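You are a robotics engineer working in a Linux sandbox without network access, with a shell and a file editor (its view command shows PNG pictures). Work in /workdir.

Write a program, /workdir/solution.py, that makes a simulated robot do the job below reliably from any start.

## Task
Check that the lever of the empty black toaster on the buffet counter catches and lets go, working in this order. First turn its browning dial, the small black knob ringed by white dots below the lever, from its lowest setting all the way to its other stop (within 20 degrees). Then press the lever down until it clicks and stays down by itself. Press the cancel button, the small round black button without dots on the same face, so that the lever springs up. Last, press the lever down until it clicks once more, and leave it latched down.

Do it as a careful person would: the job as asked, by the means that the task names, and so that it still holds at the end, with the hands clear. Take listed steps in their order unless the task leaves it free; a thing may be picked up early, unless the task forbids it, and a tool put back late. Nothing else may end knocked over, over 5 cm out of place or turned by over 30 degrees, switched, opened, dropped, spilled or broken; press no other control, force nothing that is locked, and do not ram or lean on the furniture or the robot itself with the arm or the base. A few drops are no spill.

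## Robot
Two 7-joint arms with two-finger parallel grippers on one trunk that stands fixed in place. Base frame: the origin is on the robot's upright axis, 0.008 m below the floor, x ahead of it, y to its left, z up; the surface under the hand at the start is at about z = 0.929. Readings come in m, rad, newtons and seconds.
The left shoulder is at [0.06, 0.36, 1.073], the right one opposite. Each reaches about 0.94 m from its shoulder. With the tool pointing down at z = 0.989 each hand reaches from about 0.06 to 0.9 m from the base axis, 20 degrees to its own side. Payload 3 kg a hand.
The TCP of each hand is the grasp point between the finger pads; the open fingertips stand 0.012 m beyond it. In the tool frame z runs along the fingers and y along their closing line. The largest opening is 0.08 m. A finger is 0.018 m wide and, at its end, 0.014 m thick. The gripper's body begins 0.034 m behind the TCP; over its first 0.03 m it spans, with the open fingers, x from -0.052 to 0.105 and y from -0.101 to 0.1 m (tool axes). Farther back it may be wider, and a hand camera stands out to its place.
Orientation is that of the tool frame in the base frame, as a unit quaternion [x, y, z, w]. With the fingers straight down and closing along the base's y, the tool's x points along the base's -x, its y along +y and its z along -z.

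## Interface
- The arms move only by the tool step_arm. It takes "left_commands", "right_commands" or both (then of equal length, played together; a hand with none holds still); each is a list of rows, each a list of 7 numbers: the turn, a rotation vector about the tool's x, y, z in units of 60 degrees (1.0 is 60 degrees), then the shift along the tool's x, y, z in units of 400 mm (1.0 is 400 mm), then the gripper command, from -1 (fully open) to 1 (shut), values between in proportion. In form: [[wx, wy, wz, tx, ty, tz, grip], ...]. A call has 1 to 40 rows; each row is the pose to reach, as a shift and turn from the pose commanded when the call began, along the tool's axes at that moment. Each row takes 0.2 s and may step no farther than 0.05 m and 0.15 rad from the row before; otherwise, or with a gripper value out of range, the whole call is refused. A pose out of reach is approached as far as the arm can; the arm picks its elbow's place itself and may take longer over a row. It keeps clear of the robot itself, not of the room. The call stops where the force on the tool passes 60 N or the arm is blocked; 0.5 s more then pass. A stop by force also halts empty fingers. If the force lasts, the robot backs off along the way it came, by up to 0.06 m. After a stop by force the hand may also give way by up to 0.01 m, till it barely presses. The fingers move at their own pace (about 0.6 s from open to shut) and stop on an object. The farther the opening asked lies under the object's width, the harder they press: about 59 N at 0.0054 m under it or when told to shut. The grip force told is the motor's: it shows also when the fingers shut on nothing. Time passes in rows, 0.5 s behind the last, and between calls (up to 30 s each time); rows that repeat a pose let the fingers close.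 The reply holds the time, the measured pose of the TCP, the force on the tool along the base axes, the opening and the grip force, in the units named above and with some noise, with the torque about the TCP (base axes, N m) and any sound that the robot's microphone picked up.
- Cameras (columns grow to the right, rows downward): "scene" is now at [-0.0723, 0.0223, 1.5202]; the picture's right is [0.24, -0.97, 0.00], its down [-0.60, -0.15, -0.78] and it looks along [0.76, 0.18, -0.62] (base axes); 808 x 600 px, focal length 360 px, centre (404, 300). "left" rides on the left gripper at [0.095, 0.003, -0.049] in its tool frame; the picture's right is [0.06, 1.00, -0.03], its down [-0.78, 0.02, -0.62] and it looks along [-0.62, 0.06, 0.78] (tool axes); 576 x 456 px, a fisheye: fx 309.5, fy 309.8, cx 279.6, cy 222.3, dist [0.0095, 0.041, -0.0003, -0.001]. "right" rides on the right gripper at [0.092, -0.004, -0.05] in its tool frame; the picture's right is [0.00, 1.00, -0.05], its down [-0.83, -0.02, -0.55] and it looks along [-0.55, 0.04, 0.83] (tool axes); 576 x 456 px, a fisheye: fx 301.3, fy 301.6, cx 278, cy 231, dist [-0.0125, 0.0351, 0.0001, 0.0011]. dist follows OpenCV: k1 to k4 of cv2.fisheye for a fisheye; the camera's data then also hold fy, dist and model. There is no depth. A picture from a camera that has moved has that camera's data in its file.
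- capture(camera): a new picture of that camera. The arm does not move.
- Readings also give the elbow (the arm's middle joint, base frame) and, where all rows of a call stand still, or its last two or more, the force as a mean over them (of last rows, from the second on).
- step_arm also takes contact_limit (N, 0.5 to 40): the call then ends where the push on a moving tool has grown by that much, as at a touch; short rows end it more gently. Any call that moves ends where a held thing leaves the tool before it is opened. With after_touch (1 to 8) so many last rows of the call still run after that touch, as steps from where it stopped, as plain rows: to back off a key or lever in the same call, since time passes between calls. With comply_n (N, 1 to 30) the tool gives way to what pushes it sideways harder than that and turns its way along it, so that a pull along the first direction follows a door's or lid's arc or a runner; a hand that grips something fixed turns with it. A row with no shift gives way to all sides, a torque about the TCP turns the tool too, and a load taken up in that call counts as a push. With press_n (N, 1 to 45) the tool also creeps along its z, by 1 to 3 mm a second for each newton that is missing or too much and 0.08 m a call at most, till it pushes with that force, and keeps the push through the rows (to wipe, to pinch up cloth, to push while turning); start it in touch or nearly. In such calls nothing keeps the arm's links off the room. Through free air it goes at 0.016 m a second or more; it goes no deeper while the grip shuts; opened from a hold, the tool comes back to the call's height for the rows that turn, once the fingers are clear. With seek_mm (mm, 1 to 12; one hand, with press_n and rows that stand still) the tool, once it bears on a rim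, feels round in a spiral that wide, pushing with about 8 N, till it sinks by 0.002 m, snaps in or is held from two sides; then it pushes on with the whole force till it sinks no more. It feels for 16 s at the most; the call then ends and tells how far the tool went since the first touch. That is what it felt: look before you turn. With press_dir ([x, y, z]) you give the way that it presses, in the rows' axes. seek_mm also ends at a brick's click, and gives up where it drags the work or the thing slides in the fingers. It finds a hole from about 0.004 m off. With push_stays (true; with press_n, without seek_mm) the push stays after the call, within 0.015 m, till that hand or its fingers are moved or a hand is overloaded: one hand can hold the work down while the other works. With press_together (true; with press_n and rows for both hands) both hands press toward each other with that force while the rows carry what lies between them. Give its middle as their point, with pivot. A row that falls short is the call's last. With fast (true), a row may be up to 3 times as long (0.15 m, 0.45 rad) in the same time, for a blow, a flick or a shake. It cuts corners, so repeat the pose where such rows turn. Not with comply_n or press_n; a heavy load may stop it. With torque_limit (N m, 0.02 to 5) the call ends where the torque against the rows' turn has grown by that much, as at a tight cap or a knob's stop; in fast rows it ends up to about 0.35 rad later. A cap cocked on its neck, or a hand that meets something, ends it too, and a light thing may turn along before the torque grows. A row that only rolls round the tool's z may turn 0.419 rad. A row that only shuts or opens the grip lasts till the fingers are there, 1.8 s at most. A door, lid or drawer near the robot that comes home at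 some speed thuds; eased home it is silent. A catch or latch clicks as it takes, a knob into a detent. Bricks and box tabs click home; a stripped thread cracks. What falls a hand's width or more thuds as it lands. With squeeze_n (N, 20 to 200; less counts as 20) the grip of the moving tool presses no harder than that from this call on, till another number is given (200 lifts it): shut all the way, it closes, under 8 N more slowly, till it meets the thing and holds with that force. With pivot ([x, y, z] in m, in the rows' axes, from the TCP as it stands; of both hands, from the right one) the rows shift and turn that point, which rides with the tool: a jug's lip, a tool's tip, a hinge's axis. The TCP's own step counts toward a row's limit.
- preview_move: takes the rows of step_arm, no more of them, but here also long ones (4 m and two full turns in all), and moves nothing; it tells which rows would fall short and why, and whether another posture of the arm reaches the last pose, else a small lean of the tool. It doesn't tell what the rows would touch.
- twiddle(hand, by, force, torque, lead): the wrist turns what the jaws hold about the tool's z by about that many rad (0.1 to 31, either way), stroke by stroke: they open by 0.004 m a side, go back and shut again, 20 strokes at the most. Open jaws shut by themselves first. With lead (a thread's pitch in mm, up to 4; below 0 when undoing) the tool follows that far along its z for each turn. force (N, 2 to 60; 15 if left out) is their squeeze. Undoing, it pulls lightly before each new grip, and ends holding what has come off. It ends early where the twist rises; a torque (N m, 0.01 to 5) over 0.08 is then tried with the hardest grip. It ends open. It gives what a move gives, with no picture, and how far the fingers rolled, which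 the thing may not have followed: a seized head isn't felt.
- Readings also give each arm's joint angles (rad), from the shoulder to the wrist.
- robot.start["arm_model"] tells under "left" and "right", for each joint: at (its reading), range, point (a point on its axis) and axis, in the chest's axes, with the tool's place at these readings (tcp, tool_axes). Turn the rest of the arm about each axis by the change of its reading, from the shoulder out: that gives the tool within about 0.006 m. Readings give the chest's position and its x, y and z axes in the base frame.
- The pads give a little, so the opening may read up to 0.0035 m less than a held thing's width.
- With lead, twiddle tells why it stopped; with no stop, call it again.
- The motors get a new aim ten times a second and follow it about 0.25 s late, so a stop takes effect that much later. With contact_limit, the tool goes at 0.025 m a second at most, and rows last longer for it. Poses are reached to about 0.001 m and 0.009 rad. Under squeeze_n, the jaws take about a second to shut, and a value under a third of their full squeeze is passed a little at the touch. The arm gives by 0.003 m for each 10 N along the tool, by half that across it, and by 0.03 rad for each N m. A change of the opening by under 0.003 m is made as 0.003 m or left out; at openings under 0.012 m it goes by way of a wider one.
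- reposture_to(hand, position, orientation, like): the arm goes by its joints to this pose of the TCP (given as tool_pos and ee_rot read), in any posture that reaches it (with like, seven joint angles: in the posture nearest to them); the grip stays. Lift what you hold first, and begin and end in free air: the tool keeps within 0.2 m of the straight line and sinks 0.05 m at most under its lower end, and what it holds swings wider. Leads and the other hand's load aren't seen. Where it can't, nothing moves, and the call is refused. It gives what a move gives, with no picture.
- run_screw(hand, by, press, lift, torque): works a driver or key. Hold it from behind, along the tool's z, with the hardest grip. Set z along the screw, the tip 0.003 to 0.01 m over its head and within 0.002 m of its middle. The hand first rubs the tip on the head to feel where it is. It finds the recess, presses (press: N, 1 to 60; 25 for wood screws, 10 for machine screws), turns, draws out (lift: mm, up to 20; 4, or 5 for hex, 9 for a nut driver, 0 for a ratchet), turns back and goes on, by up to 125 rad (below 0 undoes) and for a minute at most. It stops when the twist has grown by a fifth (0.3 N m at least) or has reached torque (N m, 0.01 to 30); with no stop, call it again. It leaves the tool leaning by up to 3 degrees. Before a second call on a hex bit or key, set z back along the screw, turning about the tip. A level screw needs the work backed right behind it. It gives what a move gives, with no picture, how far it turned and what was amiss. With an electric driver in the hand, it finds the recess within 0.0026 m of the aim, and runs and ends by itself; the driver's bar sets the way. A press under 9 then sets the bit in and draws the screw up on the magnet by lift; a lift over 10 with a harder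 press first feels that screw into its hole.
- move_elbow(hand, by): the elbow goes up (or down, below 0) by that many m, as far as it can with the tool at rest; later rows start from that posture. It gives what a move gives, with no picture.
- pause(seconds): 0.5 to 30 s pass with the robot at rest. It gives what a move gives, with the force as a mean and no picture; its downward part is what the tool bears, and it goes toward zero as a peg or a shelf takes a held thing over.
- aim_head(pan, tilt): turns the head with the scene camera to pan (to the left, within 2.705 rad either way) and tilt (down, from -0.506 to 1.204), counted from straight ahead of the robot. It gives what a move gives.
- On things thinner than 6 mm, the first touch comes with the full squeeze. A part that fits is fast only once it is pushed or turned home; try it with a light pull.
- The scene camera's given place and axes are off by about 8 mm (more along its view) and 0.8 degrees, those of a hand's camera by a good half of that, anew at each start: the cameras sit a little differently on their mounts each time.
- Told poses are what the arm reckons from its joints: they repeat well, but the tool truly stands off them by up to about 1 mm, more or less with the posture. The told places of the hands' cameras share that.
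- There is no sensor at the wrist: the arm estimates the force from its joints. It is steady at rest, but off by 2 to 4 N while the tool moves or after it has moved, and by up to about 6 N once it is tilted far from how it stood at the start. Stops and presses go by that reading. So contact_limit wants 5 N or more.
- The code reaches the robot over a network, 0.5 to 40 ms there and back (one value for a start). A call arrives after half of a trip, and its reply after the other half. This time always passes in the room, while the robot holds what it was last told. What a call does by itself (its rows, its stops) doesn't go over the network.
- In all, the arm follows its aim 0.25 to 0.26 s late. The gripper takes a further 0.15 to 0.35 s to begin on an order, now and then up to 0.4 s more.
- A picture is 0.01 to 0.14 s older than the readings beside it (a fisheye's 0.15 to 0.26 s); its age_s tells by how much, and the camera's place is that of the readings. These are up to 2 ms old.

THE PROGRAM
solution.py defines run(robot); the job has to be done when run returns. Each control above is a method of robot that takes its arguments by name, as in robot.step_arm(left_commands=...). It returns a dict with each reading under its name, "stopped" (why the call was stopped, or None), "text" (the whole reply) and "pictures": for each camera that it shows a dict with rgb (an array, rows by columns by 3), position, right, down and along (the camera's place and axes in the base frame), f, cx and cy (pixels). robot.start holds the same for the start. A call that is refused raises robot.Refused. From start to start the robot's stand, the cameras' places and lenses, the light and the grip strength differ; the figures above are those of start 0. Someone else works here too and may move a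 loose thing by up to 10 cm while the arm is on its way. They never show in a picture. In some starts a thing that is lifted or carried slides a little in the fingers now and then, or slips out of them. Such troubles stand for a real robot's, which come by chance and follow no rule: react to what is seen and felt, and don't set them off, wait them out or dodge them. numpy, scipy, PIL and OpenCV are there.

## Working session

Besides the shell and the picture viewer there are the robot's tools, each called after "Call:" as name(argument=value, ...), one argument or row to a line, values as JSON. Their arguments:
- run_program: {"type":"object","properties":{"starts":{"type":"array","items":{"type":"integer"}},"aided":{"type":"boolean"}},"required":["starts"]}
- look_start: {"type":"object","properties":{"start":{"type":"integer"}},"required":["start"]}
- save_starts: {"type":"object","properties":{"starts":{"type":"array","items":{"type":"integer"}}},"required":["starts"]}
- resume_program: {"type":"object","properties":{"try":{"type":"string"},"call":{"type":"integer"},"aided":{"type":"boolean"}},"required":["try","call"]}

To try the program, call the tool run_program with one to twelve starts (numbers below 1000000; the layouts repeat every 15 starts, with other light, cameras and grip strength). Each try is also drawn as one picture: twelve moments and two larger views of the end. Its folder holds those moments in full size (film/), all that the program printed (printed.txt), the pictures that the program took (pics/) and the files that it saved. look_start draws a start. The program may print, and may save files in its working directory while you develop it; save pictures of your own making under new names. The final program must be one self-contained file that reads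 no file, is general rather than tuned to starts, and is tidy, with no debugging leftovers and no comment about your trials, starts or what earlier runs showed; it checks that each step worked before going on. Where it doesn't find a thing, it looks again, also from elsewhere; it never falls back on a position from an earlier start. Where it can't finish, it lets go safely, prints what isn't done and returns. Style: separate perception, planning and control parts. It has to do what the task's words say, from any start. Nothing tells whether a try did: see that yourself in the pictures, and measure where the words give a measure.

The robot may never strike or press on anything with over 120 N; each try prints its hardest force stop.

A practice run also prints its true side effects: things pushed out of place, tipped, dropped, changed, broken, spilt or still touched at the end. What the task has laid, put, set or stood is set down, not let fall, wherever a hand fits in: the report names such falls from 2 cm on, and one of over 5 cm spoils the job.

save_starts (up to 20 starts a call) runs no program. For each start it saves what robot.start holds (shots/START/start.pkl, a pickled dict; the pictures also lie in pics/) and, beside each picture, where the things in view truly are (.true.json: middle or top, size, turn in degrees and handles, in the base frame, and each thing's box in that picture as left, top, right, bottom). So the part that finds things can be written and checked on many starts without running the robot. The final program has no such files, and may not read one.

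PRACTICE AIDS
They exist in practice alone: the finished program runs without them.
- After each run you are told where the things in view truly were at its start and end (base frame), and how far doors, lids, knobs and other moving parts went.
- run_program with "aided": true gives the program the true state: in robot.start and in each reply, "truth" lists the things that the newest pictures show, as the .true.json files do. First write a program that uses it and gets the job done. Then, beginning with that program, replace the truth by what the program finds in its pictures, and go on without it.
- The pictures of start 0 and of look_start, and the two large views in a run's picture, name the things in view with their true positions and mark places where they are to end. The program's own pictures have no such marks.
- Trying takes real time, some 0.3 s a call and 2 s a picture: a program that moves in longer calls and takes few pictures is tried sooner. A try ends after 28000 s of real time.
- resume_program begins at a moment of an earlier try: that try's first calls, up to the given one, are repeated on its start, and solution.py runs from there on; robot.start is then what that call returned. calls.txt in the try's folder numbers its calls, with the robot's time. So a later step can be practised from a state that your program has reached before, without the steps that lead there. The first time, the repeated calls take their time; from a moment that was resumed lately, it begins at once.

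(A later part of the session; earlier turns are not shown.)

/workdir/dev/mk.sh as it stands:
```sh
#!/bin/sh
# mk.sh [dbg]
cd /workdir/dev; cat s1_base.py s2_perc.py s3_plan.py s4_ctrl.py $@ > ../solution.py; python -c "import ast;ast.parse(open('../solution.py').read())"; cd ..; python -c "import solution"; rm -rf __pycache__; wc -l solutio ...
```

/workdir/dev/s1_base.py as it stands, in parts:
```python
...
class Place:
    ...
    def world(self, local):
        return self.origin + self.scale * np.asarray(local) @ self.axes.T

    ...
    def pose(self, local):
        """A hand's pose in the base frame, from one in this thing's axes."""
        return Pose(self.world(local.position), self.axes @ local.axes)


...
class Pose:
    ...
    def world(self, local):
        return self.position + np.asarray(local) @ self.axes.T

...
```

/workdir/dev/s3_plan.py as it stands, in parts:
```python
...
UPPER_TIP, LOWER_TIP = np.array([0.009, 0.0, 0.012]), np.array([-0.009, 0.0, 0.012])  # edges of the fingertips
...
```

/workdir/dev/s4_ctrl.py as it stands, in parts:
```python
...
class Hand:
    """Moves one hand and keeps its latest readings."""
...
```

Call:
run_program(
  starts=[10,1,2,3,4,6,8,9,12],
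  aided=true,
)

```text
start 10: the program ran to its end; ended at 279 s after 174 calls; force stops 0; side effects: none; picture: runs/014_start10/film.png
truly, at the start (base frame, m): toaster browning dial middle [0.676, -0.016, 0.967], turned to 0.0 degrees (shut 0.0, open 250.0); toaster lever middle [0.752, 0.069, 1.055], slid to -0.0 (shut 0.0, open 0.076); toaster cancel button middle [0.647, 0.036, 0.967], slid to -0.0 (shut 0.0, open 0.002); microwave door middle [0.612, -0.295, 1.082], turned to 0.0 degrees (shut 0.0, open 100.0); breakfast plate middle [0.752, -0.191, 1.252], turned -74.0 degrees; breakfast plate middle [0.753, -0.192, 1.245], turned -80.0 degrees; breakfast plate middle [0.753, -0.192, 1.238], turned -78.0 degrees; breakfast plate middle [0.753, -0.192, 1.232], turned -75.0 degrees; wrapped napkin refill middle [0.767, -0.433, 1.278], turned -85.0 degrees; dispenser napkin middle [0.767, -0.436, 1.318], its own corners [[0.706, -0.367, 1.318], [0.715, -0.505, 1.319], [0.823, -0.504, 1.319], [0.814, -0.365, 1.32]], 100% lying open; napkin dispenser middle [0.767, -0.433, 1.308], turned -85.0 degrees; dispenser napkin middle [0.771, -0.435, 1.317], its own corners [[0.71, -0.366, 1.317], [0.719, -0.505, 1.317], [0.827, -0.503, 1.319], [0.818, -0.365, 1.317]], 100% lying open; microwave time dial middle [0.609, -0.546, 1.088], turned to 0.0 degrees (shut 0.0, open 330.0); microwave stop button middle [0.616, -0.523, 0.979], slid to -0.0 (shut 0.0, open 0.002); microwave turntable middle [0.793, -0.287, 0.977], turned to 0.0 degrees (shut 0.0, open 90.0); tea caddy middle [0.679, 0.278, 0.988], turned -49.0 degrees
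truly, at the end (base frame, m): toaster browning dial middle [0.666, -0.035, 0.967], turned to 250.0 degrees (shut 0.0, open 250.0); toaster lever middle [0.741, 0.051, 0.98], slid to 0.0754 (shut 0.0, open 0.076); toaster cancel button middle [0.636, 0.017, 0.967], slid to -0.0 (shut 0.0, open 0.002); microwave door middle [0.612, -0.295, 1.082], turned to 0.0 degrees (shut 0.0, open 100.0); breakfast plate middle [0.753, -0.192, 1.232], turned -75.0 degrees; breakfast plate middle [0.753, -0.192, 1.238], turned -78.0 degrees; breakfast plate middle [0.753, -0.192, 1.245], turned -80.0 degrees; breakfast plate middle [0.752, -0.191, 1.252], turned -74.0 degrees; microwave turntable middle [0.793, -0.287, 0.977], turned to 0.0 degrees (shut 0.0, open 90.0); toaster middle [0.767, 0.068, 1.024], turned -56.0 degrees; microwave time dial middle [0.609, -0.546, 1.088], turned to 0.0 degrees (shut 0.0, open 330.0); microwave stop button middle [0.616, -0.523, 0.979], slid to -0.0 (shut 0.0, open 0.002)
truly, parts that move: toaster browning dial turns from 0 (shut) to 250 (open) degrees: 0 at the start, 0 to 250 on the way, 250 at the end; toaster lever slides from 0 (shut) to 76 (open) mm: -0 at the start, -0 to 76 on the way, 75.4 at the end; toaster cancel button slides from 0 (shut) to 2 (open) mm: -0 at the start, -0 to 1.3 on the way, -0 at the end; microwave door turns from 0 (shut) to 100 (open) degrees: 0 at the start, 0 to 0 on the way, 0 at the end; microwave time dial turns from 0 (shut) to 330 (open) degrees: 0 at the start, 0 to 0 on the way, 0 at the end; microwave stop button slides from 0 (shut) to 2 (open) mm: -0 at the start, -0 to -0 on the way, -0 at the end; microwave turntable turns from 0 (shut) to 90 (open) degrees: 0 at the start, 0 to 0 on the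 way, 0 at the end; stirrer drawer slides from 0 (shut) to 380 (open) mm: 0 at the start, 0 to 0 on the way, 0 at the end
Done: the dial is at its stop and the lever latched, let go and latched again.

start 1: the program ran to its end; ended at 228 s after 138 calls; force stops 0; side effects: none; picture: runs/014_start1/film.png
truly, at the start (base frame, m): toaster browning dial middle [0.64, 0.017, 0.951], turned to 0.0 degrees (shut 0.0, open 250.0); toaster lever middle [0.742, 0.067, 1.039], slid to -0.0 (shut 0.0, open 0.076); toaster cancel button middle [0.632, 0.077, 0.951], slid to -0.0 (shut 0.0, open 0.002); microwave door middle [0.605, -0.318, 1.066], turned to 0.0 degrees (shut 0.0, open 100.0); breakfast plate middle [0.845, -0.208, 1.236], turned -87.0 degrees; breakfast plate middle [0.846, -0.209, 1.229], turned -93.0 degrees; breakfast plate middle [0.845, -0.209, 1.223], turned -91.0 degrees; breakfast plate middle [0.845, -0.209, 1.216], turned -88.0 degrees; wrapped napkin refill middle [0.763, -0.453, 1.263], turned -84.0 degrees; napkin dispenser middle [0.763, -0.453, 1.294], turned -84.0 degrees; dispenser napkin middle [0.762, -0.456, 1.304], its own corners [[0.701, -0.388, 1.304], [0.712, -0.527, 1.304], [0.82, -0.523, 1.305], [0.809, -0.385, 1.305]], 100% lying open; dispenser napkin middle [0.766, -0.456, 1.303], its own corners [[0.705, -0.388, 1.303], [0.716, -0.526, 1.303], [0.824, -0.523, 1.304], [0.813, -0.384, 1.303]], 100% lying open; wrapped napkin bundle middle [0.763, -0.453, 1.403], turned -84.0 degrees; microwave turntable middle [0.786, -0.308, 0.961], turned to 0.0 degrees (shut 0.0, open 90.0); tea caddy middle [0.658, 0.27, 0.973], turned -80.0 degrees; toaster middle [0.772, 0.073, 1.008], turned -79.0 degrees
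truly, at the end (base frame, m): toaster browning dial middle [0.64, 0.017, 0.951], turned to 250.0 degrees (shut 0.0, open 250.0); toaster lever middle [0.742, 0.067, 0.964], slid to 0.0754 (shut 0.0, open 0.076); toaster cancel button middle [0.632, 0.077, 0.951], slid to -0.0 (shut 0.0, open 0.002); tea sachet middle [0.625, 0.231, 0.928], turned -81.0 degrees; microwave door middle [0.605, -0.318, 1.066], turned to 0.0 degrees (shut 0.0, open 100.0); toaster middle [0.772, 0.073, 1.008], turned -79.0 degrees; stirrer drawer middle [0.563, 0.144, 0.75], slid to 0.0 (shut 0.0, open 0.38); tea caddy middle [0.658, 0.27, 0.973], turned -80.0 degrees; tea sachet middle [0.614, 0.295, 0.928], turned -80.0 degrees; wire tea rack middle [0.658, 0.27, 1.033], turned -80.0 degrees; tea sachet middle [0.703, 0.244, 0.928], turned -81.0 degrees; tea sachet middle [0.693, 0.309, 0.928], turned -80.0 degrees
truly, parts that move: toaster browning dial turns from 0 (shut) to 250 (open) degrees: 0 at the start, 0 to 250 on the way, 250 at the end; toaster lever slides from 0 (shut) to 76 (open) mm: -0 at the start, -0 to 75.4 on the way, 75.4 at the end; toaster cancel button slides from 0 (shut) to 2 (open) mm: -0 at the start, -0 to 0.9 on the way, -0 at the end; microwave door turns from 0 (shut) to 100 (open) degrees: 0 at the start, 0 to 0 on the way, 0 at the end; microwave turntable turns from 0 (shut) to 90 (open) degrees: 0 at the start, 0 to 0 on the way, 0 at the end; microwave time dial turns from 0 (shut) to 330 (open) degrees: 0 at the start, 0 to 0 on the way, 0 at the end; stirrer drawer slides from 0 (shut) to 380 (open) mm: 0 at the start, 0 to 0 on the way, 0 at the end
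Done: the dial is at its stop and the lever latched, let go and latched again.

start 2: the program ran to its end; ended at 241 s after 143 calls; force stops 0; side effects: none; picture: runs/014_start2/film.png
truly, at the start (base frame, m): toaster browning dial middle [0.669, 0.03, 0.963], turned to 0.0 degrees (shut 0.0, open 250.0); toaster lever middle [0.758, 0.1, 1.052], slid to -0.0 (shut 0.0, open 0.076); breakfast plate middle [0.761, -0.164, 1.248], turned -127.0 degrees; breakfast plate middle [0.761, -0.165, 1.242], turned -133.0 degrees; breakfast plate middle [0.761, -0.165, 1.235], turned -131.0 degrees; breakfast plate middle [0.761, -0.165, 1.228], turned -128.0 degrees; microwave door middle [0.627, -0.26, 1.079], turned to 0.0 degrees (shut 0.0, open 100.0); dispenser napkin middle [0.782, -0.4, 1.317], its own corners [[0.721, -0.331, 1.317], [0.732, -0.47, 1.317], [0.839, -0.467, 1.318], [0.829, -0.329, 1.319]], 100% lying open; wrapped napkin bundle middle [0.782, -0.397, 1.417], turned -84.0 degrees; napkin dispenser middle [0.782, -0.397, 1.307], turned -84.0 degrees; dispenser napkin middle [0.786, -0.399, 1.316], its own corners [[0.725, -0.331, 1.316], [0.735, -0.469, 1.316], [0.843, -0.467, 1.318], [0.833, -0.328, 1.316]], 100% lying open; wrapped napkin refill middle [0.782, -0.397, 1.276], turned -84.0 degrees; tea caddy middle [0.696, 0.345, 0.985], turned -89.0 degrees; tea sachet middle [0.657, 0.31, 0.94], turned -89.0 degrees
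truly, at the end (base frame, m): toaster browning dial middle [0.636, 0.081, 0.963], turned to 250.0 degrees (shut 0.0, open 250.0); toaster lever middle [0.738, 0.131, 0.976], slid to 0.0754 (shut 0.0, open 0.076); toaster cancel button middle [0.629, 0.141, 0.963], slid to -0.0 (shut 0.0, open 0.002); microwave door middle [0.627, -0.26, 1.079], turned to 0.0 degrees (shut 0.0, open 100.0); toaster middle [0.769, 0.137, 1.02], turned -79.0 degrees; tea sachet middle [0.657, 0.31, 0.94], turned -89.0 degrees; stirrer drawer middle [0.589, 0.202, 0.762], slid to 0.0 (shut 0.0, open 0.38); tea caddy middle [0.696, 0.345, 0.985], turned -89.0 degrees; wire tea rack middle [0.696, 0.345, 1.036], turned -89.0 degrees; breakfast plate middle [0.761, -0.165, 1.228], turned -128.0 degrees; breakfast plate middle [0.761, -0.165, 1.235], turned -131.0 degrees; tea sachet middle [0.656, 0.379, 0.94], turned -89.0 degrees; breakfast plate middle [0.761, -0.165, 1.242], turned -133.0 degrees; breakfast plate middle [0.761, -0.164, 1.248], turned -127.0 degrees; tea sachet middle [0.736, 0.311, 0.94], turned -89.0 degrees
truly, parts that move: toaster browning dial turns from 0 (shut) to 250 (open) degrees: 0 at the start, 0 to 250 on the way, 250 at the end; toaster lever slides from 0 (shut) to 76 (open) mm: -0 at the start, -0 to 75.6 on the way, 75.4 at the end; microwave door turns from 0 (shut) to 100 (open) degrees: 0 at the start, 0 to 0 on the way, 0 at the end; microwave time dial turns from 0 (shut) to 330 (open) degrees: 0 at the start, 0 to 0 on the way, 0 at the end; toaster cancel button slides from 0 (shut) to 2 (open) mm: -0 at the start, -0 to 1.1 on the way, -0 at the end; microwave turntable turns from 0 (shut) to 90 (open) degrees: 0 at the start, 0 to 0 on the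 way, 0 at the end; stirrer drawer slides from 0 (shut) to 380 (open) mm: 0 at the start, 0 to 0 on the way, 0 at the end
Done: the dial is at its stop and the lever latched, let go and latched again.

start 3: the program ran to its end; ended at 236 s after 144 calls; force stops 0; side effects: none; picture: runs/014_start3/film.png
truly, at the start (base frame, m): toaster browning dial middle [0.618, 0.018, 0.964], turned to 0.0 degrees (shut 0.0, open 250.0); toaster lever middle [0.713, 0.08, 1.052], slid to -0.0 (shut 0.0, open 0.076); toaster cancel button middle [0.603, 0.076, 0.964], slid to -0.0 (shut 0.0, open 0.002); microwave door middle [0.581, -0.299, 1.079], turned to 0.0 degrees (shut 0.0, open 100.0); breakfast plate middle [0.813, -0.184, 1.248], turned -39.0 degrees; breakfast plate middle [0.814, -0.184, 1.242], turned -45.0 degrees; breakfast plate middle [0.814, -0.184, 1.235], turned -43.0 degrees; breakfast plate middle [0.814, -0.184, 1.229], turned -40.0 degrees; wrapped napkin bundle middle [0.735, -0.438, 1.394], turned -85.0 degrees; napkin dispenser middle [0.735, -0.438, 1.296], turned -85.0 degrees; dispenser napkin middle [0.735, -0.441, 1.306], its own corners [[0.675, -0.372, 1.306], [0.683, -0.51, 1.306], [0.791, -0.509, 1.307], [0.783, -0.371, 1.307]], 100% lying open; dispenser napkin middle [0.739, -0.441, 1.305], its own corners [[0.679, -0.371, 1.305], [0.687, -0.51, 1.305], [0.795, -0.509, 1.306], [0.787, -0.371, 1.305]], 100% lying open; wrapped napkin refill middle [0.735, -0.438, 1.269], turned -85.0 degrees; tea caddy middle [0.641, 0.317, 0.986], turned -82.0 degrees; wire tea rack middle [0.64, 0.317, 1.05], turned -82.0 degrees; tea sachet middle [0.605, 0.279, 0.941], turned -83.0 degrees
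truly, at the end (base frame, m): toaster browning dial middle [0.602, 0.033, 0.964], turned to 250.0 degrees (shut 0.0, open 250.0); toaster lever middle [0.704, 0.084, 0.977], slid to 0.0754 (shut 0.0, open 0.076); toaster cancel button middle [0.594, 0.093, 0.964], slid to -0.0 (shut 0.0, open 0.002); microwave door middle [0.581, -0.299, 1.079], turned to 0.0 degrees (shut 0.0, open 100.0); toaster middle [0.734, 0.09, 1.021], turned -79.0 degrees; tea sachet middle [0.605, 0.279, 0.941], turned -83.0 degrees; stirrer drawer middle [0.551, 0.164, 0.763], slid to 0.0 (shut 0.0, open 0.38); tea caddy middle [0.641, 0.317, 0.986], turned -82.0 degrees; tea sachet middle [0.596, 0.343, 0.941], turned -82.0 degrees; wire tea rack middle [0.64, 0.317, 1.05], turned -82.0 degrees; tea sachet middle [0.686, 0.291, 0.941], turned -82.0 degrees
truly, parts that move: toaster browning dial turns from 0 (shut) to 250 (open) degrees: 0 at the start, 0 to 250 on the way, 250 at the end; toaster lever slides from 0 (shut) to 76 (open) mm: -0 at the start, -0 to 75.4 on the way, 75.4 at the end; toaster cancel button slides from 0 (shut) to 2 (open) mm: -0 at the start, -0 to 1 on the way, -0 at the end; microwave door turns from 0 (shut) to 100 (open) degrees: 0 at the start, 0 to 0 on the way, 0 at the end; microwave time dial turns from 0 (shut) to 330 (open) degrees: 0 at the start, 0 to 0 on the way, 0 at the end; microwave turntable turns from 0 (shut) to 90 (open) degrees: 0 at the start, 0 to 0 on the way, 0 at the end; stirrer drawer slides from 0 (shut) to 380 (open) mm: 0 at the start, 0 to 0 on the way, 0 at the end
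Done: the dial is at its stop and the lever latched, let go and latched again.

start 4: the program ran to its end; ended at 212 s after 126 calls; force stops 0; side effects: none; picture: runs/014_start4/film.png
truly, at the start (base frame, m): toaster browning dial middle [0.679, 0.021, 0.965], turned to 0.0 degrees (shut 0.0, open 250.0); toaster lever middle [0.783, 0.066, 1.054], slid to -0.0 (shut 0.0, open 0.076); breakfast plate middle [0.783, -0.211, 1.25], turned -112.0 degrees; breakfast plate middle [0.783, -0.212, 1.244], turned -118.0 degrees; breakfast plate middle [0.782, -0.212, 1.237], turned -116.0 degrees; breakfast plate middle [0.782, -0.212, 1.23], turned -113.0 degrees; microwave door middle [0.637, -0.302, 1.081], turned to 0.0 degrees (shut 0.0, open 100.0); tea caddy middle [0.65, 0.297, 0.988], turned -104.0 degrees; wire tea rack middle [0.649, 0.298, 1.049], turned -104.0 degrees; tea sachet middle [0.603, 0.275, 0.942], turned -105.0 degrees; tea sachet middle [0.619, 0.339, 0.942], turned -105.0 degrees; tea sachet middle [0.68, 0.255, 0.942], turned -105.0 degrees; jam portion middle [0.578, 0.502, 0.954], turned 3.0 degrees; tea sachet middle [0.697, 0.32, 0.942], turned -104.0 degrees; jam portion middle [0.631, 0.507, 0.954], turned 6.0 degrees; jam bin middle [0.6, 0.576, 1.001], turned 4.0 degrees
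truly, at the end (base frame, m): toaster browning dial middle [0.679, 0.021, 0.965], turned to 250.0 degrees (shut 0.0, open 250.0); toaster lever middle [0.783, 0.066, 0.978], slid to 0.0754 (shut 0.0, open 0.076); toaster cancel button middle [0.674, 0.081, 0.965], slid to -0.0 (shut 0.0, open 0.002); tea sachet middle [0.603, 0.275, 0.942], turned -105.0 degrees; microwave door middle [0.637, -0.302, 1.081], turned to 0.0 degrees (shut 0.0, open 100.0); tea sachet middle [0.68, 0.255, 0.942], turned -105.0 degrees; tea caddy middle [0.65, 0.297, 0.988], turned -104.0 degrees; wire tea rack middle [0.649, 0.298, 1.049], turned -104.0 degrees; toaster middle [0.814, 0.071, 1.022], turned -82.0 degrees; stirrer drawer middle [0.613, 0.161, 0.764], slid to 0.0 (shut 0.0, open 0.38); tea sachet middle [0.619, 0.339, 0.942], turned -105.0 degrees; breakfast plate middle [0.782, -0.212, 1.23], turned -113.0 degrees; breakfast plate middle [0.782, -0.212, 1.237], turned -116.0 degrees; breakfast plate middle [0.783, -0.212, 1.244], turned -118.0 degrees; breakfast plate middle [0.783, -0.211, 1.25], turned -112.0 degrees; tea sachet middle [0.697, 0.32, 0.942], turned -104.0 degrees
truly, parts that move: toaster browning dial turns from 0 (shut) to 250 (open) degrees: 0 at the start, 0 to 250 on the way, 250 at the end; toaster lever slides from 0 (shut) to 76 (open) mm: -0 at the start, -0 to 75.4 on the way, 75.4 at the end; microwave door turns from 0 (shut) to 100 (open) degrees: 0 at the start, 0 to 0 on the way, 0 at the end; microwave time dial turns from 0 (shut) to 330 (open) degrees: 0 at the start, 0 to 0 on the way, 0 at the end; toaster cancel button slides from 0 (shut) to 2 (open) mm: -0 at the start, -0 to 0.6 on the way, -0 at the end; microwave turntable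 turns from 0 (shut) to 90 (open) degrees: 0 at the start, 0 to 0 on the way, 0 at the end; stirrer drawer slides from 0 (shut) to 380 (open) mm: 0 at the start, 0 to 0 on the way, 0 at the end
Done: the dial is at its stop and the lever latched, let go and latched again.

start 6: the program ran to its end; ended at 236 s after 144 calls; force stops 0; side effects: none; picture: runs/014_start6/film.png
truly, at the start (base frame, m): toaster browning dial middle [0.662, 0.025, 0.951], turned to 0.0 degrees (shut 0.0, open 250.0); toaster lever middle [0.763, 0.077, 1.039], slid to -0.0 (shut 0.0, open 0.076); microwave door middle [0.619, -0.304, 1.066], turned to 0.0 degrees (shut 0.0, open 100.0); breakfast plate middle [0.808, -0.205, 1.236], turned -43.0 degrees; breakfast plate middle [0.809, -0.206, 1.229], turned -49.0 degrees; breakfast plate middle [0.809, -0.206, 1.222], turned -47.0 degrees; breakfast plate middle [0.809, -0.206, 1.216], turned -44.0 degrees; wrapped napkin bundle middle [0.773, -0.443, 1.39], turned -86.0 degrees; tea caddy middle [0.632, 0.29, 0.975], turned -84.0 degrees; dispenser napkin middle [0.772, -0.446, 1.297], its own corners [[0.713, -0.377, 1.297], [0.72, -0.515, 1.298], [0.828, -0.515, 1.299], [0.821, -0.377, 1.299]], 100% lying open; napkin dispenser middle [0.773, -0.443, 1.288], turned -86.0 degrees; dispenser napkin middle [0.776, -0.446, 1.296], its own corners [[0.717, -0.376, 1.296], [0.724, -0.515, 1.296], [0.832, -0.515, 1.298], [0.825, -0.376, 1.296]], 100% lying open; wire tea rack middle [0.631, 0.29, 1.022], turned -84.0 degrees; tea sachet middle [0.596, 0.252, 0.927], turned -84.0 degrees; wrapped napkin refill middle [0.773, -0.443, 1.259], turned -86.0 degrees; tea sachet middle [0.589, 0.321, 0.927],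 turned -84.0 degrees
truly, at the end (base frame, m): toaster browning dial middle [0.648, 0.034, 0.951], turned to 249.9 degrees (shut 0.0, open 250.0); toaster lever middle [0.751, 0.082, 0.964], slid to 0.0754 (shut 0.0, open 0.076); toaster cancel button middle [0.641, 0.094, 0.951], slid to -0.0 (shut 0.0, open 0.002); tea sachet middle [0.596, 0.252, 0.927], turned -84.0 degrees; tea caddy middle [0.632, 0.29, 0.975], turned -84.0 degrees; microwave door middle [0.619, -0.304, 1.066], turned to 0.0 degrees (shut 0.0, open 100.0); wire tea rack middle [0.631, 0.29, 1.022], turned -84.0 degrees; toaster middle [0.781, 0.087, 1.008], turned -80.0 degrees; tea sachet middle [0.589, 0.321, 0.927], turned -84.0 degrees; tea sachet middle [0.674, 0.26, 0.927], turned -84.0 degrees; stirrer drawer middle [0.591, 0.159, 0.75], slid to 0.0 (shut 0.0, open 0.38); tea sachet middle [0.668, 0.329, 0.927], turned -84.0 degrees
truly, parts that move: toaster browning dial turns from 0 (shut) to 250 (open) degrees: 0 at the start, 0 to 250 on the way, 249.9 at the end; toaster lever slides from 0 (shut) to 76 (open) mm: -0 at the start, -0 to 76 on the way, 75.4 at the end; microwave door turns from 0 (shut) to 100 (open) degrees: 0 at the start, 0 to 0 on the way, 0 at the end; microwave time dial turns from 0 (shut) to 330 (open) degrees: 0 at the start, 0 to 0 on the way, 0 at the end; microwave turntable turns from 0 (shut) to 90 (open) degrees: 0 at the start, 0 to 0 on the way, 0 at the end; stirrer drawer slides from 0 (shut) to 380 (open) mm: 0 at the start, 0 to 0 on the way, 0 at the end; toaster cancel button slides from 0 (shut) to 2 (open) mm: -0 at the start, -0 to 0.9 on the way, -0 at the end
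Done: the dial is at its stop and the lever latched, let go and latched again.

start 8: the program ran to its end; ended at 679 s after 427 calls; force stops 0; side effects: none; picture: runs/014_start8/film.png
truly, at the start (base frame, m): toaster browning dial middle [0.654, -0.066, 0.963], turned to 0.0 degrees (shut 0.0, open 250.0); toaster lever middle [0.751, -0.007, 1.051], slid to -0.0 (shut 0.0, open 0.076); toaster cancel button middle [0.641, -0.007, 0.963], slid to -0.0 (shut 0.0, open 0.002); tea caddy middle [0.683, 0.214, 0.987], turned -86.0 degrees; wire tea rack middle [0.683, 0.214, 1.04], turned -86.0 degrees; microwave door middle [0.588, -0.356, 1.078], turned to 0.0 degrees (shut 0.0, open 100.0); tea sachet middle [0.641, 0.244, 0.94], turned -86.0 degrees; tea sachet middle [0.644, 0.177, 0.94], turned -87.0 degrees; breakfast plate middle [0.797, -0.278, 1.247], turned -56.0 degrees; breakfast plate middle [0.798, -0.279, 1.241], turned -62.0 degrees; breakfast plate middle [0.797, -0.279, 1.234], turned -60.0 degrees; breakfast plate middle [0.797, -0.279, 1.228], turned -56.0 degrees; butter bin middle [0.833, 0.517, 1.185], turned -2.0 degrees; tea sachet middle [0.722, 0.25, 0.94], turned -86.0 degrees; tea sachet middle [0.726, 0.183, 0.94], turned -87.0 degrees; jam portion middle [0.604, 0.444, 0.953], turned -2.0 degrees
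truly, at the end (base frame, m): toaster browning dial middle [0.649, -0.015, 0.963], turned to 250.0 degrees (shut 0.0, open 250.0); toaster lever middle [0.757, 0.021, 0.976], slid to 0.0754 (shut 0.0, open 0.076); toaster cancel button middle [0.649, 0.045, 0.963], slid to -0.0 (shut 0.0, open 0.002); tea sachet middle [0.644, 0.177, 0.94], turned -87.0 degrees; toaster middle [0.788, 0.022, 1.02], turned -87.0 degrees; tea caddy middle [0.683, 0.214, 0.987], turned -86.0 degrees; wire tea rack middle [0.683, 0.214, 1.04], turned -86.0 degrees; tea sachet middle [0.726, 0.183, 0.94], turned -87.0 degrees; tea sachet middle [0.641, 0.244, 0.94], turned -86.0 degrees; stirrer drawer middle [0.608, 0.107, 0.762], slid to 0.0 (shut 0.0, open 0.38); tea sachet middle [0.722, 0.25, 0.94], turned -86.0 degrees; microwave door middle [0.588, -0.356, 1.078], turned to 0.0 degrees (shut 0.0, open 100.0); breakfast plate middle [0.797, -0.279, 1.228], turned -56.0 degrees; breakfast plate middle [0.797, -0.279, 1.234], turned -60.0 degrees; breakfast plate middle [0.798, -0.279, 1.241], turned -62.0 degrees; breakfast plate middle [0.797, -0.278, 1.247], turned -56.0 degrees
truly, parts that move: toaster browning dial turns from 0 (shut) to 250 (open) degrees: 0 at the start, 0 to 250 on the way, 250 at the end; toaster lever slides from 0 (shut) to 76 (open) mm: -0 at the start, -0 to 75.4 on the way, 75.4 at the end; toaster cancel button slides from 0 (shut) to 2 (open) mm: -0 at the start, -0 to 0.2 on the way, -0 at the end; microwave door turns from 0 (shut) to 100 (open) degrees: 0 at the start, 0 to 0 on the way, 0 at the end; microwave time dial turns from 0 (shut) to 330 (open) degrees: 0 at the start, 0 to 0 on the way, 0 at the end; microwave turntable turns from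 0 (shut) to 90 (open) degrees: 0 at the start, 0 to 0 on the way, 0 at the end; stirrer drawer slides from 0 (shut) to 380 (open) mm: 0 at the start, 0 to 0 on the way, 0 at the end
Interrupted: the lever doesn't spring up.
Interrupted: the lever doesn't spring up.
Interrupted: the lever doesn't spring up.
Interrupted: the lever doesn't spring up.
Not done: release it with the cancel button; latch it again with the toaster in its place; withdraw the hand.

start 9: the program ran to its end; ended at 243 s after 150 calls; force stops 0; side effects: none; picture: runs/014_start9/film.png
truly, at the start (base frame, m): toaster browning dial middle [0.632, 0.075, 0.967], turned to 0.0 degrees (shut 0.0, open 250.0); toaster lever middle [0.745, 0.065, 1.055], slid to -0.0 (shut 0.0, open 0.076); breakfast plate middle [0.806, -0.218, 1.252], turned -50.0 degrees; breakfast plate middle [0.807, -0.218, 1.245], turned -56.0 degrees; breakfast plate middle [0.807, -0.218, 1.239], turned -54.0 degrees; breakfast plate middle [0.806, -0.218, 1.232], turned -51.0 degrees; microwave door middle [0.615, -0.319, 1.082], turned to 0.0 degrees (shut 0.0, open 100.0); napkin dispenser middle [0.77, -0.456, 1.306], turned -85.0 degrees; dispenser napkin middle [0.77, -0.459, 1.316], its own corners [[0.709, -0.39, 1.317], [0.719, -0.529, 1.317], [0.827, -0.526, 1.318], [0.817, -0.388, 1.318]], 100% lying open; wrapped napkin refill middle [0.77, -0.456, 1.277], turned -85.0 degrees; dispenser napkin middle [0.774, -0.458, 1.315], its own corners [[0.713, -0.39, 1.315], [0.723, -0.528, 1.315], [0.831, -0.526, 1.317], [0.821, -0.388, 1.315]], 100% lying open; wrapped napkin bundle middle [0.77, -0.456, 1.41], turned -85.0 degrees; butter bin middle [0.752, 0.577, 1.189], turned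 5.0 degrees; microwave turntable middle [0.795, -0.31, 0.977], turned to 0.0 degrees (shut 0.0, open 90.0); jam portion middle [0.539, 0.479, 0.957], turned 5.0 degrees; wire bin rack middle [0.689, 0.571, 1.029], turned -85.0 degrees
truly, at the end (base frame, m): toaster browning dial middle [0.615, 0.043, 0.967], turned to 250.0 degrees (shut 0.0, open 250.0); toaster lever middle [0.728, 0.051, 0.98], slid to 0.0754 (shut 0.0, open 0.076); toaster cancel button middle [0.63, 0.101, 0.967], slid to -0.0 (shut 0.0, open 0.002); tea sachet middle [0.644, 0.254, 0.943], turned -99.0 degrees; tea caddy middle [0.688, 0.283, 0.989], turned -98.0 degrees; wire tea rack middle [0.687, 0.284, 1.039], turned -98.0 degrees; tea sachet middle [0.653, 0.322, 0.943], turned -98.0 degrees; stirrer drawer middle [0.579, 0.144, 0.766], slid to 0.0 (shut 0.0, open 0.38); toaster middle [0.758, 0.045, 1.024], turned -101.0 degrees; tea sachet middle [0.722, 0.244, 0.943], turned -98.0 degrees; jam portion middle [0.539, 0.479, 0.957], turned 5.0 degrees; tea sachet middle [0.732, 0.312, 0.943], turned -97.0 degrees
truly, parts that move: toaster browning dial turns from 0 (shut) to 250 (open) degrees: 0 at the start, 0 to 250 on the way, 250 at the end; toaster lever slides from 0 (shut) to 76 (open) mm: -0 at the start, -0 to 75.4 on the way, 75.4 at the end; microwave door turns from 0 (shut) to 100 (open) degrees: 0 at the start, 0 to 0 on the way, 0 at the end; microwave turntable turns from 0 (shut) to 90 (open) degrees: 0 at the start, 0 to 0 on the way, 0 at the end; microwave time dial turns from 0 (shut) to 330 (open) degrees: 0 at the start, 0 to 0 on the way, 0 at the end; stirrer drawer slides from 0 (shut) to 380 (open) mm: 0 at the start, 0 to 0 on the way, 0 at the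 end; toaster cancel button slides from 0 (shut) to 2 (open) mm: -0 at the start, -0 to 1 on the way, -0 at the end
Done: the dial is at its stop and the lever latched, let go and latched again.

start 12: the program ran to its end; ended at 233 s after 145 calls; force stops 0; side effects: none; picture: runs/014_start12/film.png
truly, at the start (base frame, m): toaster browning dial middle [0.651, -0.085, 0.949], turned to 0.0 degrees (shut 0.0, open 250.0); toaster lever middle [0.74, -0.015, 1.037], slid to -0.0 (shut 0.0, open 0.076); toaster cancel button middle [0.631, -0.028, 0.949], slid to -0.0 (shut 0.0, open 0.002); microwave door middle [0.575, -0.37, 1.064], turned to 0.0 degrees (shut 0.0, open 100.0); napkin dispenser middle [0.713, -0.524, 1.283], turned -91.0 degrees; dispenser napkin middle [0.712, -0.527, 1.293], its own corners [[0.66, -0.452, 1.293], [0.654, -0.591, 1.293], [0.761, -0.601, 1.294], [0.768, -0.463, 1.294]], 100% lying open; wrapped napkin refill middle [0.713, -0.524, 1.255], turned -91.0 degrees; dispenser napkin middle [0.716, -0.527, 1.292], its own corners [[0.664, -0.452, 1.292], [0.658, -0.591, 1.292], [0.765, -0.601, 1.293], [0.772, -0.463, 1.292]], 100% lying open; wrapped napkin bundle middle [0.713, -0.524, 1.382], turned -91.0 degrees; breakfast plate middle [0.814, -0.303, 1.233], turned -135.0 degrees; breakfast plate middle [0.813, -0.304, 1.227], turned -141.0 degrees; breakfast plate middle [0.813, -0.304, 1.22], turned -139.0 degrees; breakfast plate middle [0.813, -0.304, 1.213], turned -136.0 degrees; microwave time dial middle [0.543, -0.619, 1.07], turned to 0.0 degrees (shut 0.0, open 330.0); tea sachet middle [0.656, 0.221, 0.926], turned -92.0 degrees; microwave turntable middle [0.755, -0.383, 0.959], turned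 to 0.0 degrees (shut 0.0, open 90.0)
truly, at the end (base frame, m): toaster browning dial middle [0.613, -0.03, 0.949], turned to 250.0 degrees (shut 0.0, open 250.0); toaster lever middle [0.718, 0.012, 0.961], slid to 0.0754 (shut 0.0, open 0.076); toaster cancel button middle [0.61, 0.03, 0.949], slid to -0.0 (shut 0.0, open 0.002); microwave door middle [0.575, -0.37, 1.064], turned to 0.0 degrees (shut 0.0, open 100.0); toaster middle [0.749, 0.015, 1.006], turned -84.0 degrees; microwave time dial middle [0.543, -0.619, 1.07], turned to 0.0 degrees (shut 0.0, open 330.0); stirrer drawer middle [0.594, 0.094, 0.747], slid to 0.0 (shut 0.0, open 0.38); wrapped napkin bundle middle [0.713, -0.524, 1.382], turned -91.0 degrees; dispenser napkin middle [0.712, -0.527, 1.293], its own corners [[0.66, -0.452, 1.293], [0.654, -0.591, 1.293], [0.761, -0.601, 1.294], [0.768, -0.463, 1.294]], 100% lying open; napkin dispenser middle [0.713, -0.524, 1.283], turned -91.0 degrees; dispenser napkin middle [0.716, -0.527, 1.292], its own corners [[0.664, -0.452, 1.292], [0.658, -0.591, 1.292], [0.765, -0.601, 1.293], [0.772, -0.463, 1.292]], 100% lying open; wrapped napkin refill middle [0.713, -0.524, 1.255], turned -91.0 degrees
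truly, parts that move: toaster browning dial turns from 0 (shut) to 250 (open) degrees: 0 at the start, 0 to 250 on the way, 250 at the end; toaster lever slides from 0 (shut) to 76 (open) mm: -0 at the start, -0 to 75.4 on the way, 75.4 at the end; toaster cancel button slides from 0 (shut) to 2 (open) mm: -0 at the start, -0 to 0.7 on the way, -0 at the end; microwave door turns from 0 (shut) to 100 (open) degrees: 0 at the start, 0 to 0 on the way, 0 at the end; microwave time dial turns from 0 (shut) to 330 (open) degrees: 0 at the start, 0 to 0 on the way, 0 at the end; microwave turntable turns from 0 (shut) to 90 (open) degrees: 0 at the start, 0 to 0 on the way, 0 at the end; microwave stop button slides from 0 (shut) to 2 (open) mm: -0 at the start, -0 to -0 on the way, -0 at the end; stirrer drawer slides from 0 (shut) to 380 (open) mm: 0 at the start, 0 to 0 on the way, 0 at the end
Done: the dial is at its stop and the lever latched, let go and latched again.
```

```bash
cd /workdir; python dev/rep.py 014; awk '/DONE latch/{n++} n==2' runs/014_start8/o.txt | sed 's/ q \[.*\]//' | cut -c1-170 | head -52
```

```text
1 D1/0.0 (0,0)0.00 D250/250.0 ^ (0,0)0.00 v v pop ^ ^ (0,0)0.00 v | F10 sc0.10 [1.7 0.8 0.3 0.3]
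2 D2/0.0 (-12,10)0.00 ^ (0,0)0.60 D250/250.0 ^ (0,0)0.61 v v pop ^ ^ (0,0)0.59 v | F8 sc0.11 [0.4 1.  0.4 0.8]
3 D2/0.0 (-6,10)0.00 ^ (0,0)0.24 D248/250.0 ^ (0,0)0.25 v v pop ^ ^ (0,0)0.23 v | F18 sc0.09 [0.9 0.8 0.5 0.7]
4 D0/0.0 (0,0)0.00 D253/250.0 ^ (0,0)0.00 v v pop ^ ^ (0,0)0.00 v | F11 sc0.10 [0.7 0.1 0.3 0.2]
6 D1/0.0 (-2,10)0.00 ^ (0,0)0.25 D250/249.9 ^ (0,0)0.26 v v pop ^ ^ (0,0)0.26 v | F7 sc0.11 [1.1 0.9 0.3 0.6]
8 D1/0.0 (-10,10)0.00 ^ (0,0)0.47 D252/250.0 ^ (0,0)0.47 v v v v v v v v v pop ^ (0,0)0.41 v v v v v v v v | F9 sc0.11 [3.7 1.6 1.2 1. ]
9 D3/0.0 (8,10)0.00 ^ (0,0)0.36 D252/250.0 ^ (0,0)0.36 v v pop ^ ^ (0,0)0.35 v | F9 sc0.13 [1.7 0.8 0.7 0.3]
10 D1/0.0 (-6,120)0.00 ^ REF REF (0,0)2.40 D251/250.0 ^ (0,0)2.40 v v pop ^ ^ (10,-100)2.40 ^ (0,0)0.43 v | F10 sc0.09 [1.  0.5 0.8 0.5]
12 D1/0.0 (-14,10)0.00 ^ (0,0)0.55 D253/250.0 ^ (0,0)0.56 v v pop ^ ^ (0,0)0.56 v | F13 sc0.10 [1.8 0.6 0.7 0.5]
DONE latch
   repo 207.7  [588.3 -13.7 973.8] F [0.  0.4 1.3] M [ 0.02 -0.19  0.06] 0.034  
   step 209.2 {'squeeze_n': 20} [588.3 -13.9 973.9] F [-0.1  0.4  1.2] M [ 0.01 -0.23  0.06] 0.0796  
   step 210.8 {'contact_limit': 7} [614.9 -11.5 962.3] F [-0.5  1.1 -0.6] M [ 0.02 -0.39 -0.01] 0.0796  
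   step 211.6  [617.8 -11.4 962.3] F [-2.2  0.3 -0.8] M [ 0.06 -0.41  0.09] 0.0796  
   step 212.3  [618.1 -10.3 962.3] F [-5.2 -0.2 -0.8] M [ 0.05 -0.48  0.26] 0.0796  
   step 213.0  [618.1 -10.4 962.4] F [-5.3 -0.2 -0.8] M [ 0.05 -0.47  0.26] 0.0796  
   step 213.7  [618.4 -10.1 962.3] F [-7.5 -0.7 -0.8] M [ 0.07 -0.46  0.4 ] 0.0796  
   step 214.8  [595.4 -13.1 974.4] F [ 0.2 -0.1  0.3] M [ 0.18 -0.3   0.08] 0.0796  
EXPECT [634.06   7.55 924.9    5.75]
   repo 216.1  [ 530.   -20.5 1036.6] F [ 0.2 -0.6  0.4] M [ 0.12 -0.29  0.04] 0.0796  
   step 219.8 {'squeeze_n': 20} [ 529.9  -20.2 1036.6] F [ 0.1 -0.4  0.8] M [ 0.11 -0.24  0.05] 0.0335  
   paus 220.8  [ 529.9  -20.2 1036.6] F [ 0.2 -0.4  0.8] M [ 0.11 -0.24  0.05] 0.0335  
LOOK 14 True 8 err [ 0.18 -0.5  -0.09  0.03] at [634.16   7.34 924.91   5.79] mnt [-1.11 -3.96 -1.13  0.53  3.34 -8.45]
SEE lever_is_down True 0.0754
   repo 222.0  [588.1 -14.4 974.5] F [-0.8  0.1  1.6] M [ 0.08 -0.22  0.08] 0.0335  
   step 223.3 {'squeeze_n': 20} [588.4 -14.7 974. ] F [-1.  -0.2  2. ] M [ 0.06 -0.2   0.1 ] 0.0801  
   step 225.0 {'contact_limit': 7} [614.2 -12.4 961.7] F [-0.9  0.   1.3] M [ 0.09 -0.1   0.1 ] 0.0801  
   step 225.7  [617.9 -11.2 961.8] F [-2.5 -0.5  0.4] M [ 0.06 -0.26  0.2 ] 0.0801  
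   step 226.4  [618.1 -11.3 962.1] F [-3.2 -0.5  0.5] M [ 0.06 -0.27  0.23] 0.0801  
   step 227.1  [618.2 -10.8 962.1] F [-4.6 -0.9  0.5] M [ 0.08 -0.24  0.33] 0.0801  
   step 227.8  [618.7 -10.7 962.4] F [-6.7 -1.   0.5] M [ 0.1  -0.25  0.39] 0.0801  
   step 228.5  [619.6 -10.5 962.1] F [-7.  -0.8  0.6] M [ 0.06 -0.24  0.39] 0.0801  
   step 229.2  [620.8 -10.8 962.1] F [-6.5 -0.3  1. ] M [ 0.01 -0.2   0.34] 0.0801  
   step 230.3  [597.1 -13.3 974.1] F [ 0.8 -0.4  1.1] M [ 0.13 -0.19  0.13] 0.0801  
EXPECT [634.16   7.34 924.91   5.79]
   repo 231.7  [ 529.6  -20.8 1036.2] F [-0.1  0.8  0.4] M [ 0.12 -0.23 -0.07] 0.0801  
   step 235.4 {'squeeze_n': 20} [ 529.5  -20.6 1036.3] F [-0.2  0.6  0.6] M [ 0.13 -0.22 -0.06] 0.035  
   paus 236.4  [ 529.5  -20.6 1036.3] F [-0.2  0.6  0.6] M [ 0.13 -0.22 -0.06] 0.035  
LOOK 15 True 8 err [-0.23 -0.64 -0.07  0.61] at [636.03   8.24 924.93   5.85] mnt [-1.11 -3.96 -1.03  0.52  3.37 -8.55]
SEE lever_is_down True 0.0754
   repo 237.6  [590.6 -13.7 974.6] F [0.3 0.1 1.8] M [ 0.05 -0.2   0.12] 0.035  
   step 239.1 {'squeeze_n': 20} [590.6 -13.8 974.6] F [0.3 0.1 1.7] M [ 0.04 -0.22  0.11] 0.0796  
   step 240.8 {'contact_limit': 7} [616.7 -11.1 962.1] F [-1.4 -0.2  0.6] M [ 0.1  -0.28  0.01] 0.0796  
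   step 241.5  [620.  -10.4 962.5] F [-3.  -0.6 -0.4] M [ 0.12 -0.35  0.09] 0.0796  
   step 242.2  [620.1 -10.3 962.7] F [-3.9 -0.7 -0.5] M [ 0.14 -0.37  0.13] 0.0796  
   step 242.9  [620.4  -9.6 962.7] F [-5.7 -0.9 -0.3] M [ 0.16 -0.38  0.21] 0.0796  
   step 243.6  [620.6  -9.4 962.5] F [-7.6 -1.2 -0.5] M [ 0.17 -0.4   0.32] 0.0796  
   step 244.3  [621.4  -9.6 962.1] F [-7.5 -1.  -0.3] M [ 0.17 -0.39  0.33] 0.0796  
   step 245.0  [622.4  -9.5 961.5] F [-7.5 -1.   0.1] M [ 0.15 -0.36  0.3 ] 0.0796  
   step 245.7  [623.2  -9.4 962. ] F [-8.3 -0.8 -0.1] M [ 0.12 -0.39  0.28] 0.0796  
   step 246.4  [624.   -9.3 962.1] F [-8.6 -0.9  0. ] M [ 0.13 -0.38  0.32] 0.0796  
   step 247.5  [600.8 -12.6 974.7] F [-0.4  0.5  0.5] M [ 0.22 -0.36 -0.06] 0.0796  
EXPECT [636.03   8.24 924.93   5.85]
   repo 248.9  [ 531.6  -20.5 1036.4] F [-0.2  1.6  0.4] M [ 0.05 -0.21 -0.11] 0.0796  
   step 252.4 {'squeeze_n': 20} [ 531.6  -20.4 1036.4] F [-0.3  1.6  0.5] M [ 0.05 -0.2  -0.1 ] 0.0335  
   paus 253.4  [ 531.6  -20.4 1036.4] F [-0.4  1.6  0.5] M [ 0.05 -0.2  -0.1 ] 0.0335  
LOOK 16 True 8 err [-0.44 -0.32 -0.06  0.28] at [638.83   9.56 924.94   5.51] mnt [-1.11 -3.96 -0.97  0.52  3.36 -8.45]
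SEE lever_is_down True 0.0754
   repo 255.1  [ 569.9  -40.7 1166.2] F [-1.6 -0.2  1.5] M [ 0.21 -0.21  0.04] 0.0335  
   repo 256.7  [ 534.   -43.8 1246. ] F [-0.4 -0.3 -0.4] M [ 0.01 -0.25  0.04] 0.0335  
   repo 258.3  [ 438.7    9.3 1325.3] F [ 0.  -1.6  0.3] M [ 0.2  -0.1   0.06] 0.0335  
```

```bash
cd /workdir; grep pop runs/014_start8/o.txt | cut -c1-60; python - <<'E'
import glob,re,numpy as np
for d in sorted(glob.glob('runs/01[1-4]_start*')):
    L=open(d+'/o.txt').read().split('\n')
    i=[k for k,l in enumerate(L) if 'pop' in l]
    if not i: continue
    i=i[0];j=i
    while j>0 and 'contact_limit' not in L[j]: j-=1
    if i-j>10: continue
    F=[np.array(re.search(r'F \[(.*?)\]',l).group(1).split(),float) for l in L[j-1:i+1]]
    print(d[5:],re.search(r'\] ([\d.-]+) q',L[i]).group(1),[round(float(np.hypot(*(f-F[0])[:2])),1) for f in F[1:]])
E
ls runs/014_start8/film; grep -n "" runs/014_start8/calls.txt | awk -F'[ :]+' '$0 ~ /21[0-4]\./' | cut -c1-100 | head
```

```text
   paus 398.6  [ 444.4   11.7 1324.5] F [-1.  -1.1  0.1] M [
00_0s.png
01_23s.png
02_55s.png
03_108s.png
04_134s.png
05_169s.png
06_212s.png
07_263s.png
08_316s.png
09_432s.png
10_559s.png
11_679s.png
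120:120 210.8 s step_arm
121:121 211.6 s step_arm
122:122 212.3 s step_arm
123:123 213.0 s step_arm
124:124 213.7 s step_arm
125:125 214.8 s step_armTraceback (most recent call last):
  File "<stdin>", line 9, in <module>
AttributeError: 'NoneType' object has no attribute 'group'
```

```bash
cd /workdir; cat > dev/cf.py <<'E'
import glob,re,sys,numpy as np
for d in sorted(glob.glob(f'/workdir/runs/{sys.argv[1]}_start*')):
    L=[l for l in open(d+'/o.txt').read().split('\n') if ' F [' in l]
    i=[k for k,l in enumerate(L) if 'pop' in l]
    if not i: continue
    i=i[0];j=i
    while j>0 and 'contact_limit' not in L[j]: j-=1
    if i-j>10: continue
    F=[np.array(re.search(r'F \[(.*?)\]',l).group(1).split(),float) for l in L[j-1:i+1]]
    print(d[14:],re.search(r'\] ([\d.-]+) q',L[i]).group(1),[round(float(np.hypot(*(f-F[0])[:2])),1) for f in F[1:]])
E
python dev/cf.py '01[1-4]'; python -c "
from PIL import Image
im=Image.open('runs/014_start8/film/06_212s.png');print(im.size)"
```

```text
011_start7 0.0 [1.3, 3.4, 4.6]
012_start0 0.08 [2.0, 1.8]
012_start11 0.0 [0.2, 1.4]
012_start13 0.0 [0.5, 0.8]
012_start14 0.0 [1.4, 3.4, 4.6, 5.8]
013_start10 0.0 [1.2, 1.4]
013_start5 0.0 [1.1, 1.7, 3.3, 3.4, 4.7]
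014_start1 0.08 [2.7, 1.4, 3.4, 3.1]
014_start10 0.0 [1.7, 1.6, 0.7, 0.6]
014_start12 0.0 [3.3, 3.1, 5.2, 7.0, 7.6]
014_start2 0.0 [1.7, 1.6]
014_start3 0.0 [0.4, 2.2, 4.0]
014_start4 0.0 [1.9, 2.9]
014_start6 0.0 [0.9, 1.1, 2.0]
014_start9 0.0802 [2.0, 1.1, 1.3, 2.1, 4.2]
(640, 400)
```

View /workdir/runs/014_start8/film/06_212s.png

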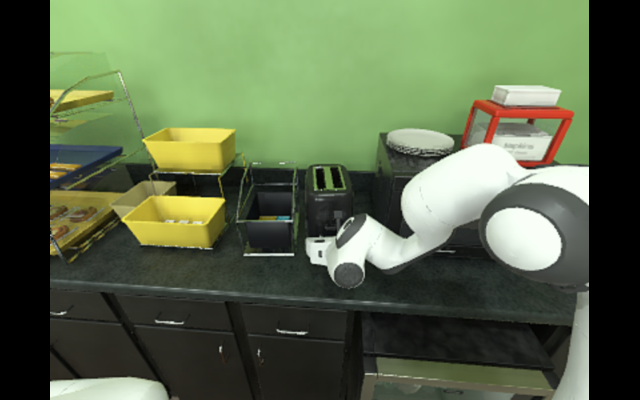

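```bash
cd /workdir; cat > dev/e1.py <<'E'

def run(robot):
    from PIL import Image
    np.set_printoptions(precision=4, suppress=True)
    h = Hand(robot, 'right')
    r = robot.capture(camera='right')
    Image.fromarray(np.asarray(r['pictures']['right']['rgb'], np.uint8)).resize((1152, 912), Image.BICUBIC).point(lambda v: int(255 * (v / 255) ** .55)).save('c.png')
    for t in r['truth']:
        if 'cancel' in t['name']: print(t)
    print(h.pose.position, h.pose.world(UPPER_TIP - .047 * Y), h.pose.world(UPPER_TIP + .047 * Y))
E
dev/mk.sh e1.py
```

```text
1127 solution.py
```

Call:
resume_program(
  try="014_start8",
  call=124,
  aided=true,
)

```text
start 8: the program ran to its end; ended at 215 s after 2 calls; force stops 0; side effects: toaster cancel is still touched; picture: runs/015_start8/film.png
truly, at the start (base frame, m): toaster browning dial middle [0.654, -0.066, 0.963], turned to 0.0 degrees (shut 0.0, open 250.0); toaster lever middle [0.751, -0.007, 1.051], slid to -0.0 (shut 0.0, open 0.076); toaster cancel button middle [0.641, -0.007, 0.963], slid to -0.0 (shut 0.0, open 0.002); tea caddy middle [0.683, 0.214, 0.987], turned -86.0 degrees; wire tea rack middle [0.683, 0.214, 1.04], turned -86.0 degrees; microwave door middle [0.588, -0.356, 1.078], turned to 0.0 degrees (shut 0.0, open 100.0); tea sachet middle [0.641, 0.244, 0.94], turned -86.0 degrees; tea sachet middle [0.644, 0.177, 0.94], turned -87.0 degrees; breakfast plate middle [0.797, -0.278, 1.247], turned -56.0 degrees; breakfast plate middle [0.798, -0.279, 1.241], turned -62.0 degrees; breakfast plate middle [0.797, -0.279, 1.234], turned -60.0 degrees; breakfast plate middle [0.797, -0.279, 1.228], turned -56.0 degrees; butter bin middle [0.833, 0.517, 1.185],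 turned -2.0 degrees; tea sachet middle [0.722, 0.25, 0.94], turned -86.0 degrees; tea sachet middle [0.726, 0.183, 0.94], turned -87.0 degrees; jam portion middle [0.604, 0.444, 0.953], turned -2.0 degrees
truly, at the end (base frame, m): toaster browning dial middle [0.631, -0.023, 0.963], turned to 250.0 degrees (shut 0.0, open 250.0); toaster lever middle [0.737, 0.018, 0.976], slid to 0.0754 (shut 0.0, open 0.076); toaster cancel button middle [0.629, 0.037, 0.963], slid to 0.0 (shut 0.0, open 0.002); toaster middle [0.768, 0.021, 1.02], turned -84.0 degrees; tea sachet middle [0.644, 0.177, 0.94], turned -87.0 degrees; tea sachet middle [0.726, 0.183, 0.94], turned -87.0 degrees; stirrer drawer middle [0.608, 0.107, 0.762], slid to 0.0 (shut 0.0, open 0.38); tea caddy middle [0.683, 0.214, 0.987], turned -86.0 degrees; wire tea rack middle [0.683, 0.214, 1.04], turned -86.0 degrees; tea sachet middle [0.641, 0.244, 0.94], turned -86.0 degrees; tea sachet middle [0.722, 0.25, 0.94], turned -86.0 degrees; microwave door middle [0.588, -0.356, 1.078], turned to 0.0 degrees (shut 0.0, open 100.0); microwave turntable middle [0.768, -0.369, 0.973], turned to 0.0 degrees (shut 0.0, open 90.0); breakfast plate middle [0.797, -0.279, 1.228], turned -56.0 degrees; breakfast plate middle [0.797, -0.279, 1.234], turned -60.0 degrees; breakfast plate middle [0.798, -0.279, 1.241], turned -62.0 degrees
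truly, parts that move: toaster browning dial turns from 0 (shut) to 250 (open) degrees: 0 at the start, 0 to 250 on the way, 250 at the end; toaster lever slides from 0 (shut) to 76 (open) mm: -0 at the start, -0 to 75.4 on the way, 75.4 at the end; toaster cancel button slides from 0 (shut) to 2 (open) mm: -0 at the start, -0 to -0 on the way, 0 at the end; microwave door turns from 0 (shut) to 100 (open) degrees: 0 at the start, 0 to 0 on the way, 0 at the end; microwave time dial turns from 0 (shut) to 330 (open) degrees: 0 at the start, 0 to 0 on the way, 0 at the end; microwave turntable turns from 0 (shut) to 90 (open) degrees: 0 at the start, 0 to 0 on the way, 0 at the end; stirrer drawer slides from 0 (shut) to 380 (open) mm: 0 at the start, 0 to 0 on the way, 0 at the end
{'name': 'toaster cancel button', 'centre': [0.629, 0.037, 0.963], 'handles': [[0.627, 0.037, 0.963]], 'moves': 'slides', 'axis': [1.0, 0.1, 0.0], 'now': 0.0, 'shut_open': [0.0, 0.002]}
[ 0.6184 -0.0104  0.9622] [0.6276 0.0379 0.9659] [ 0.6381 -0.0555  0.966 ]
```

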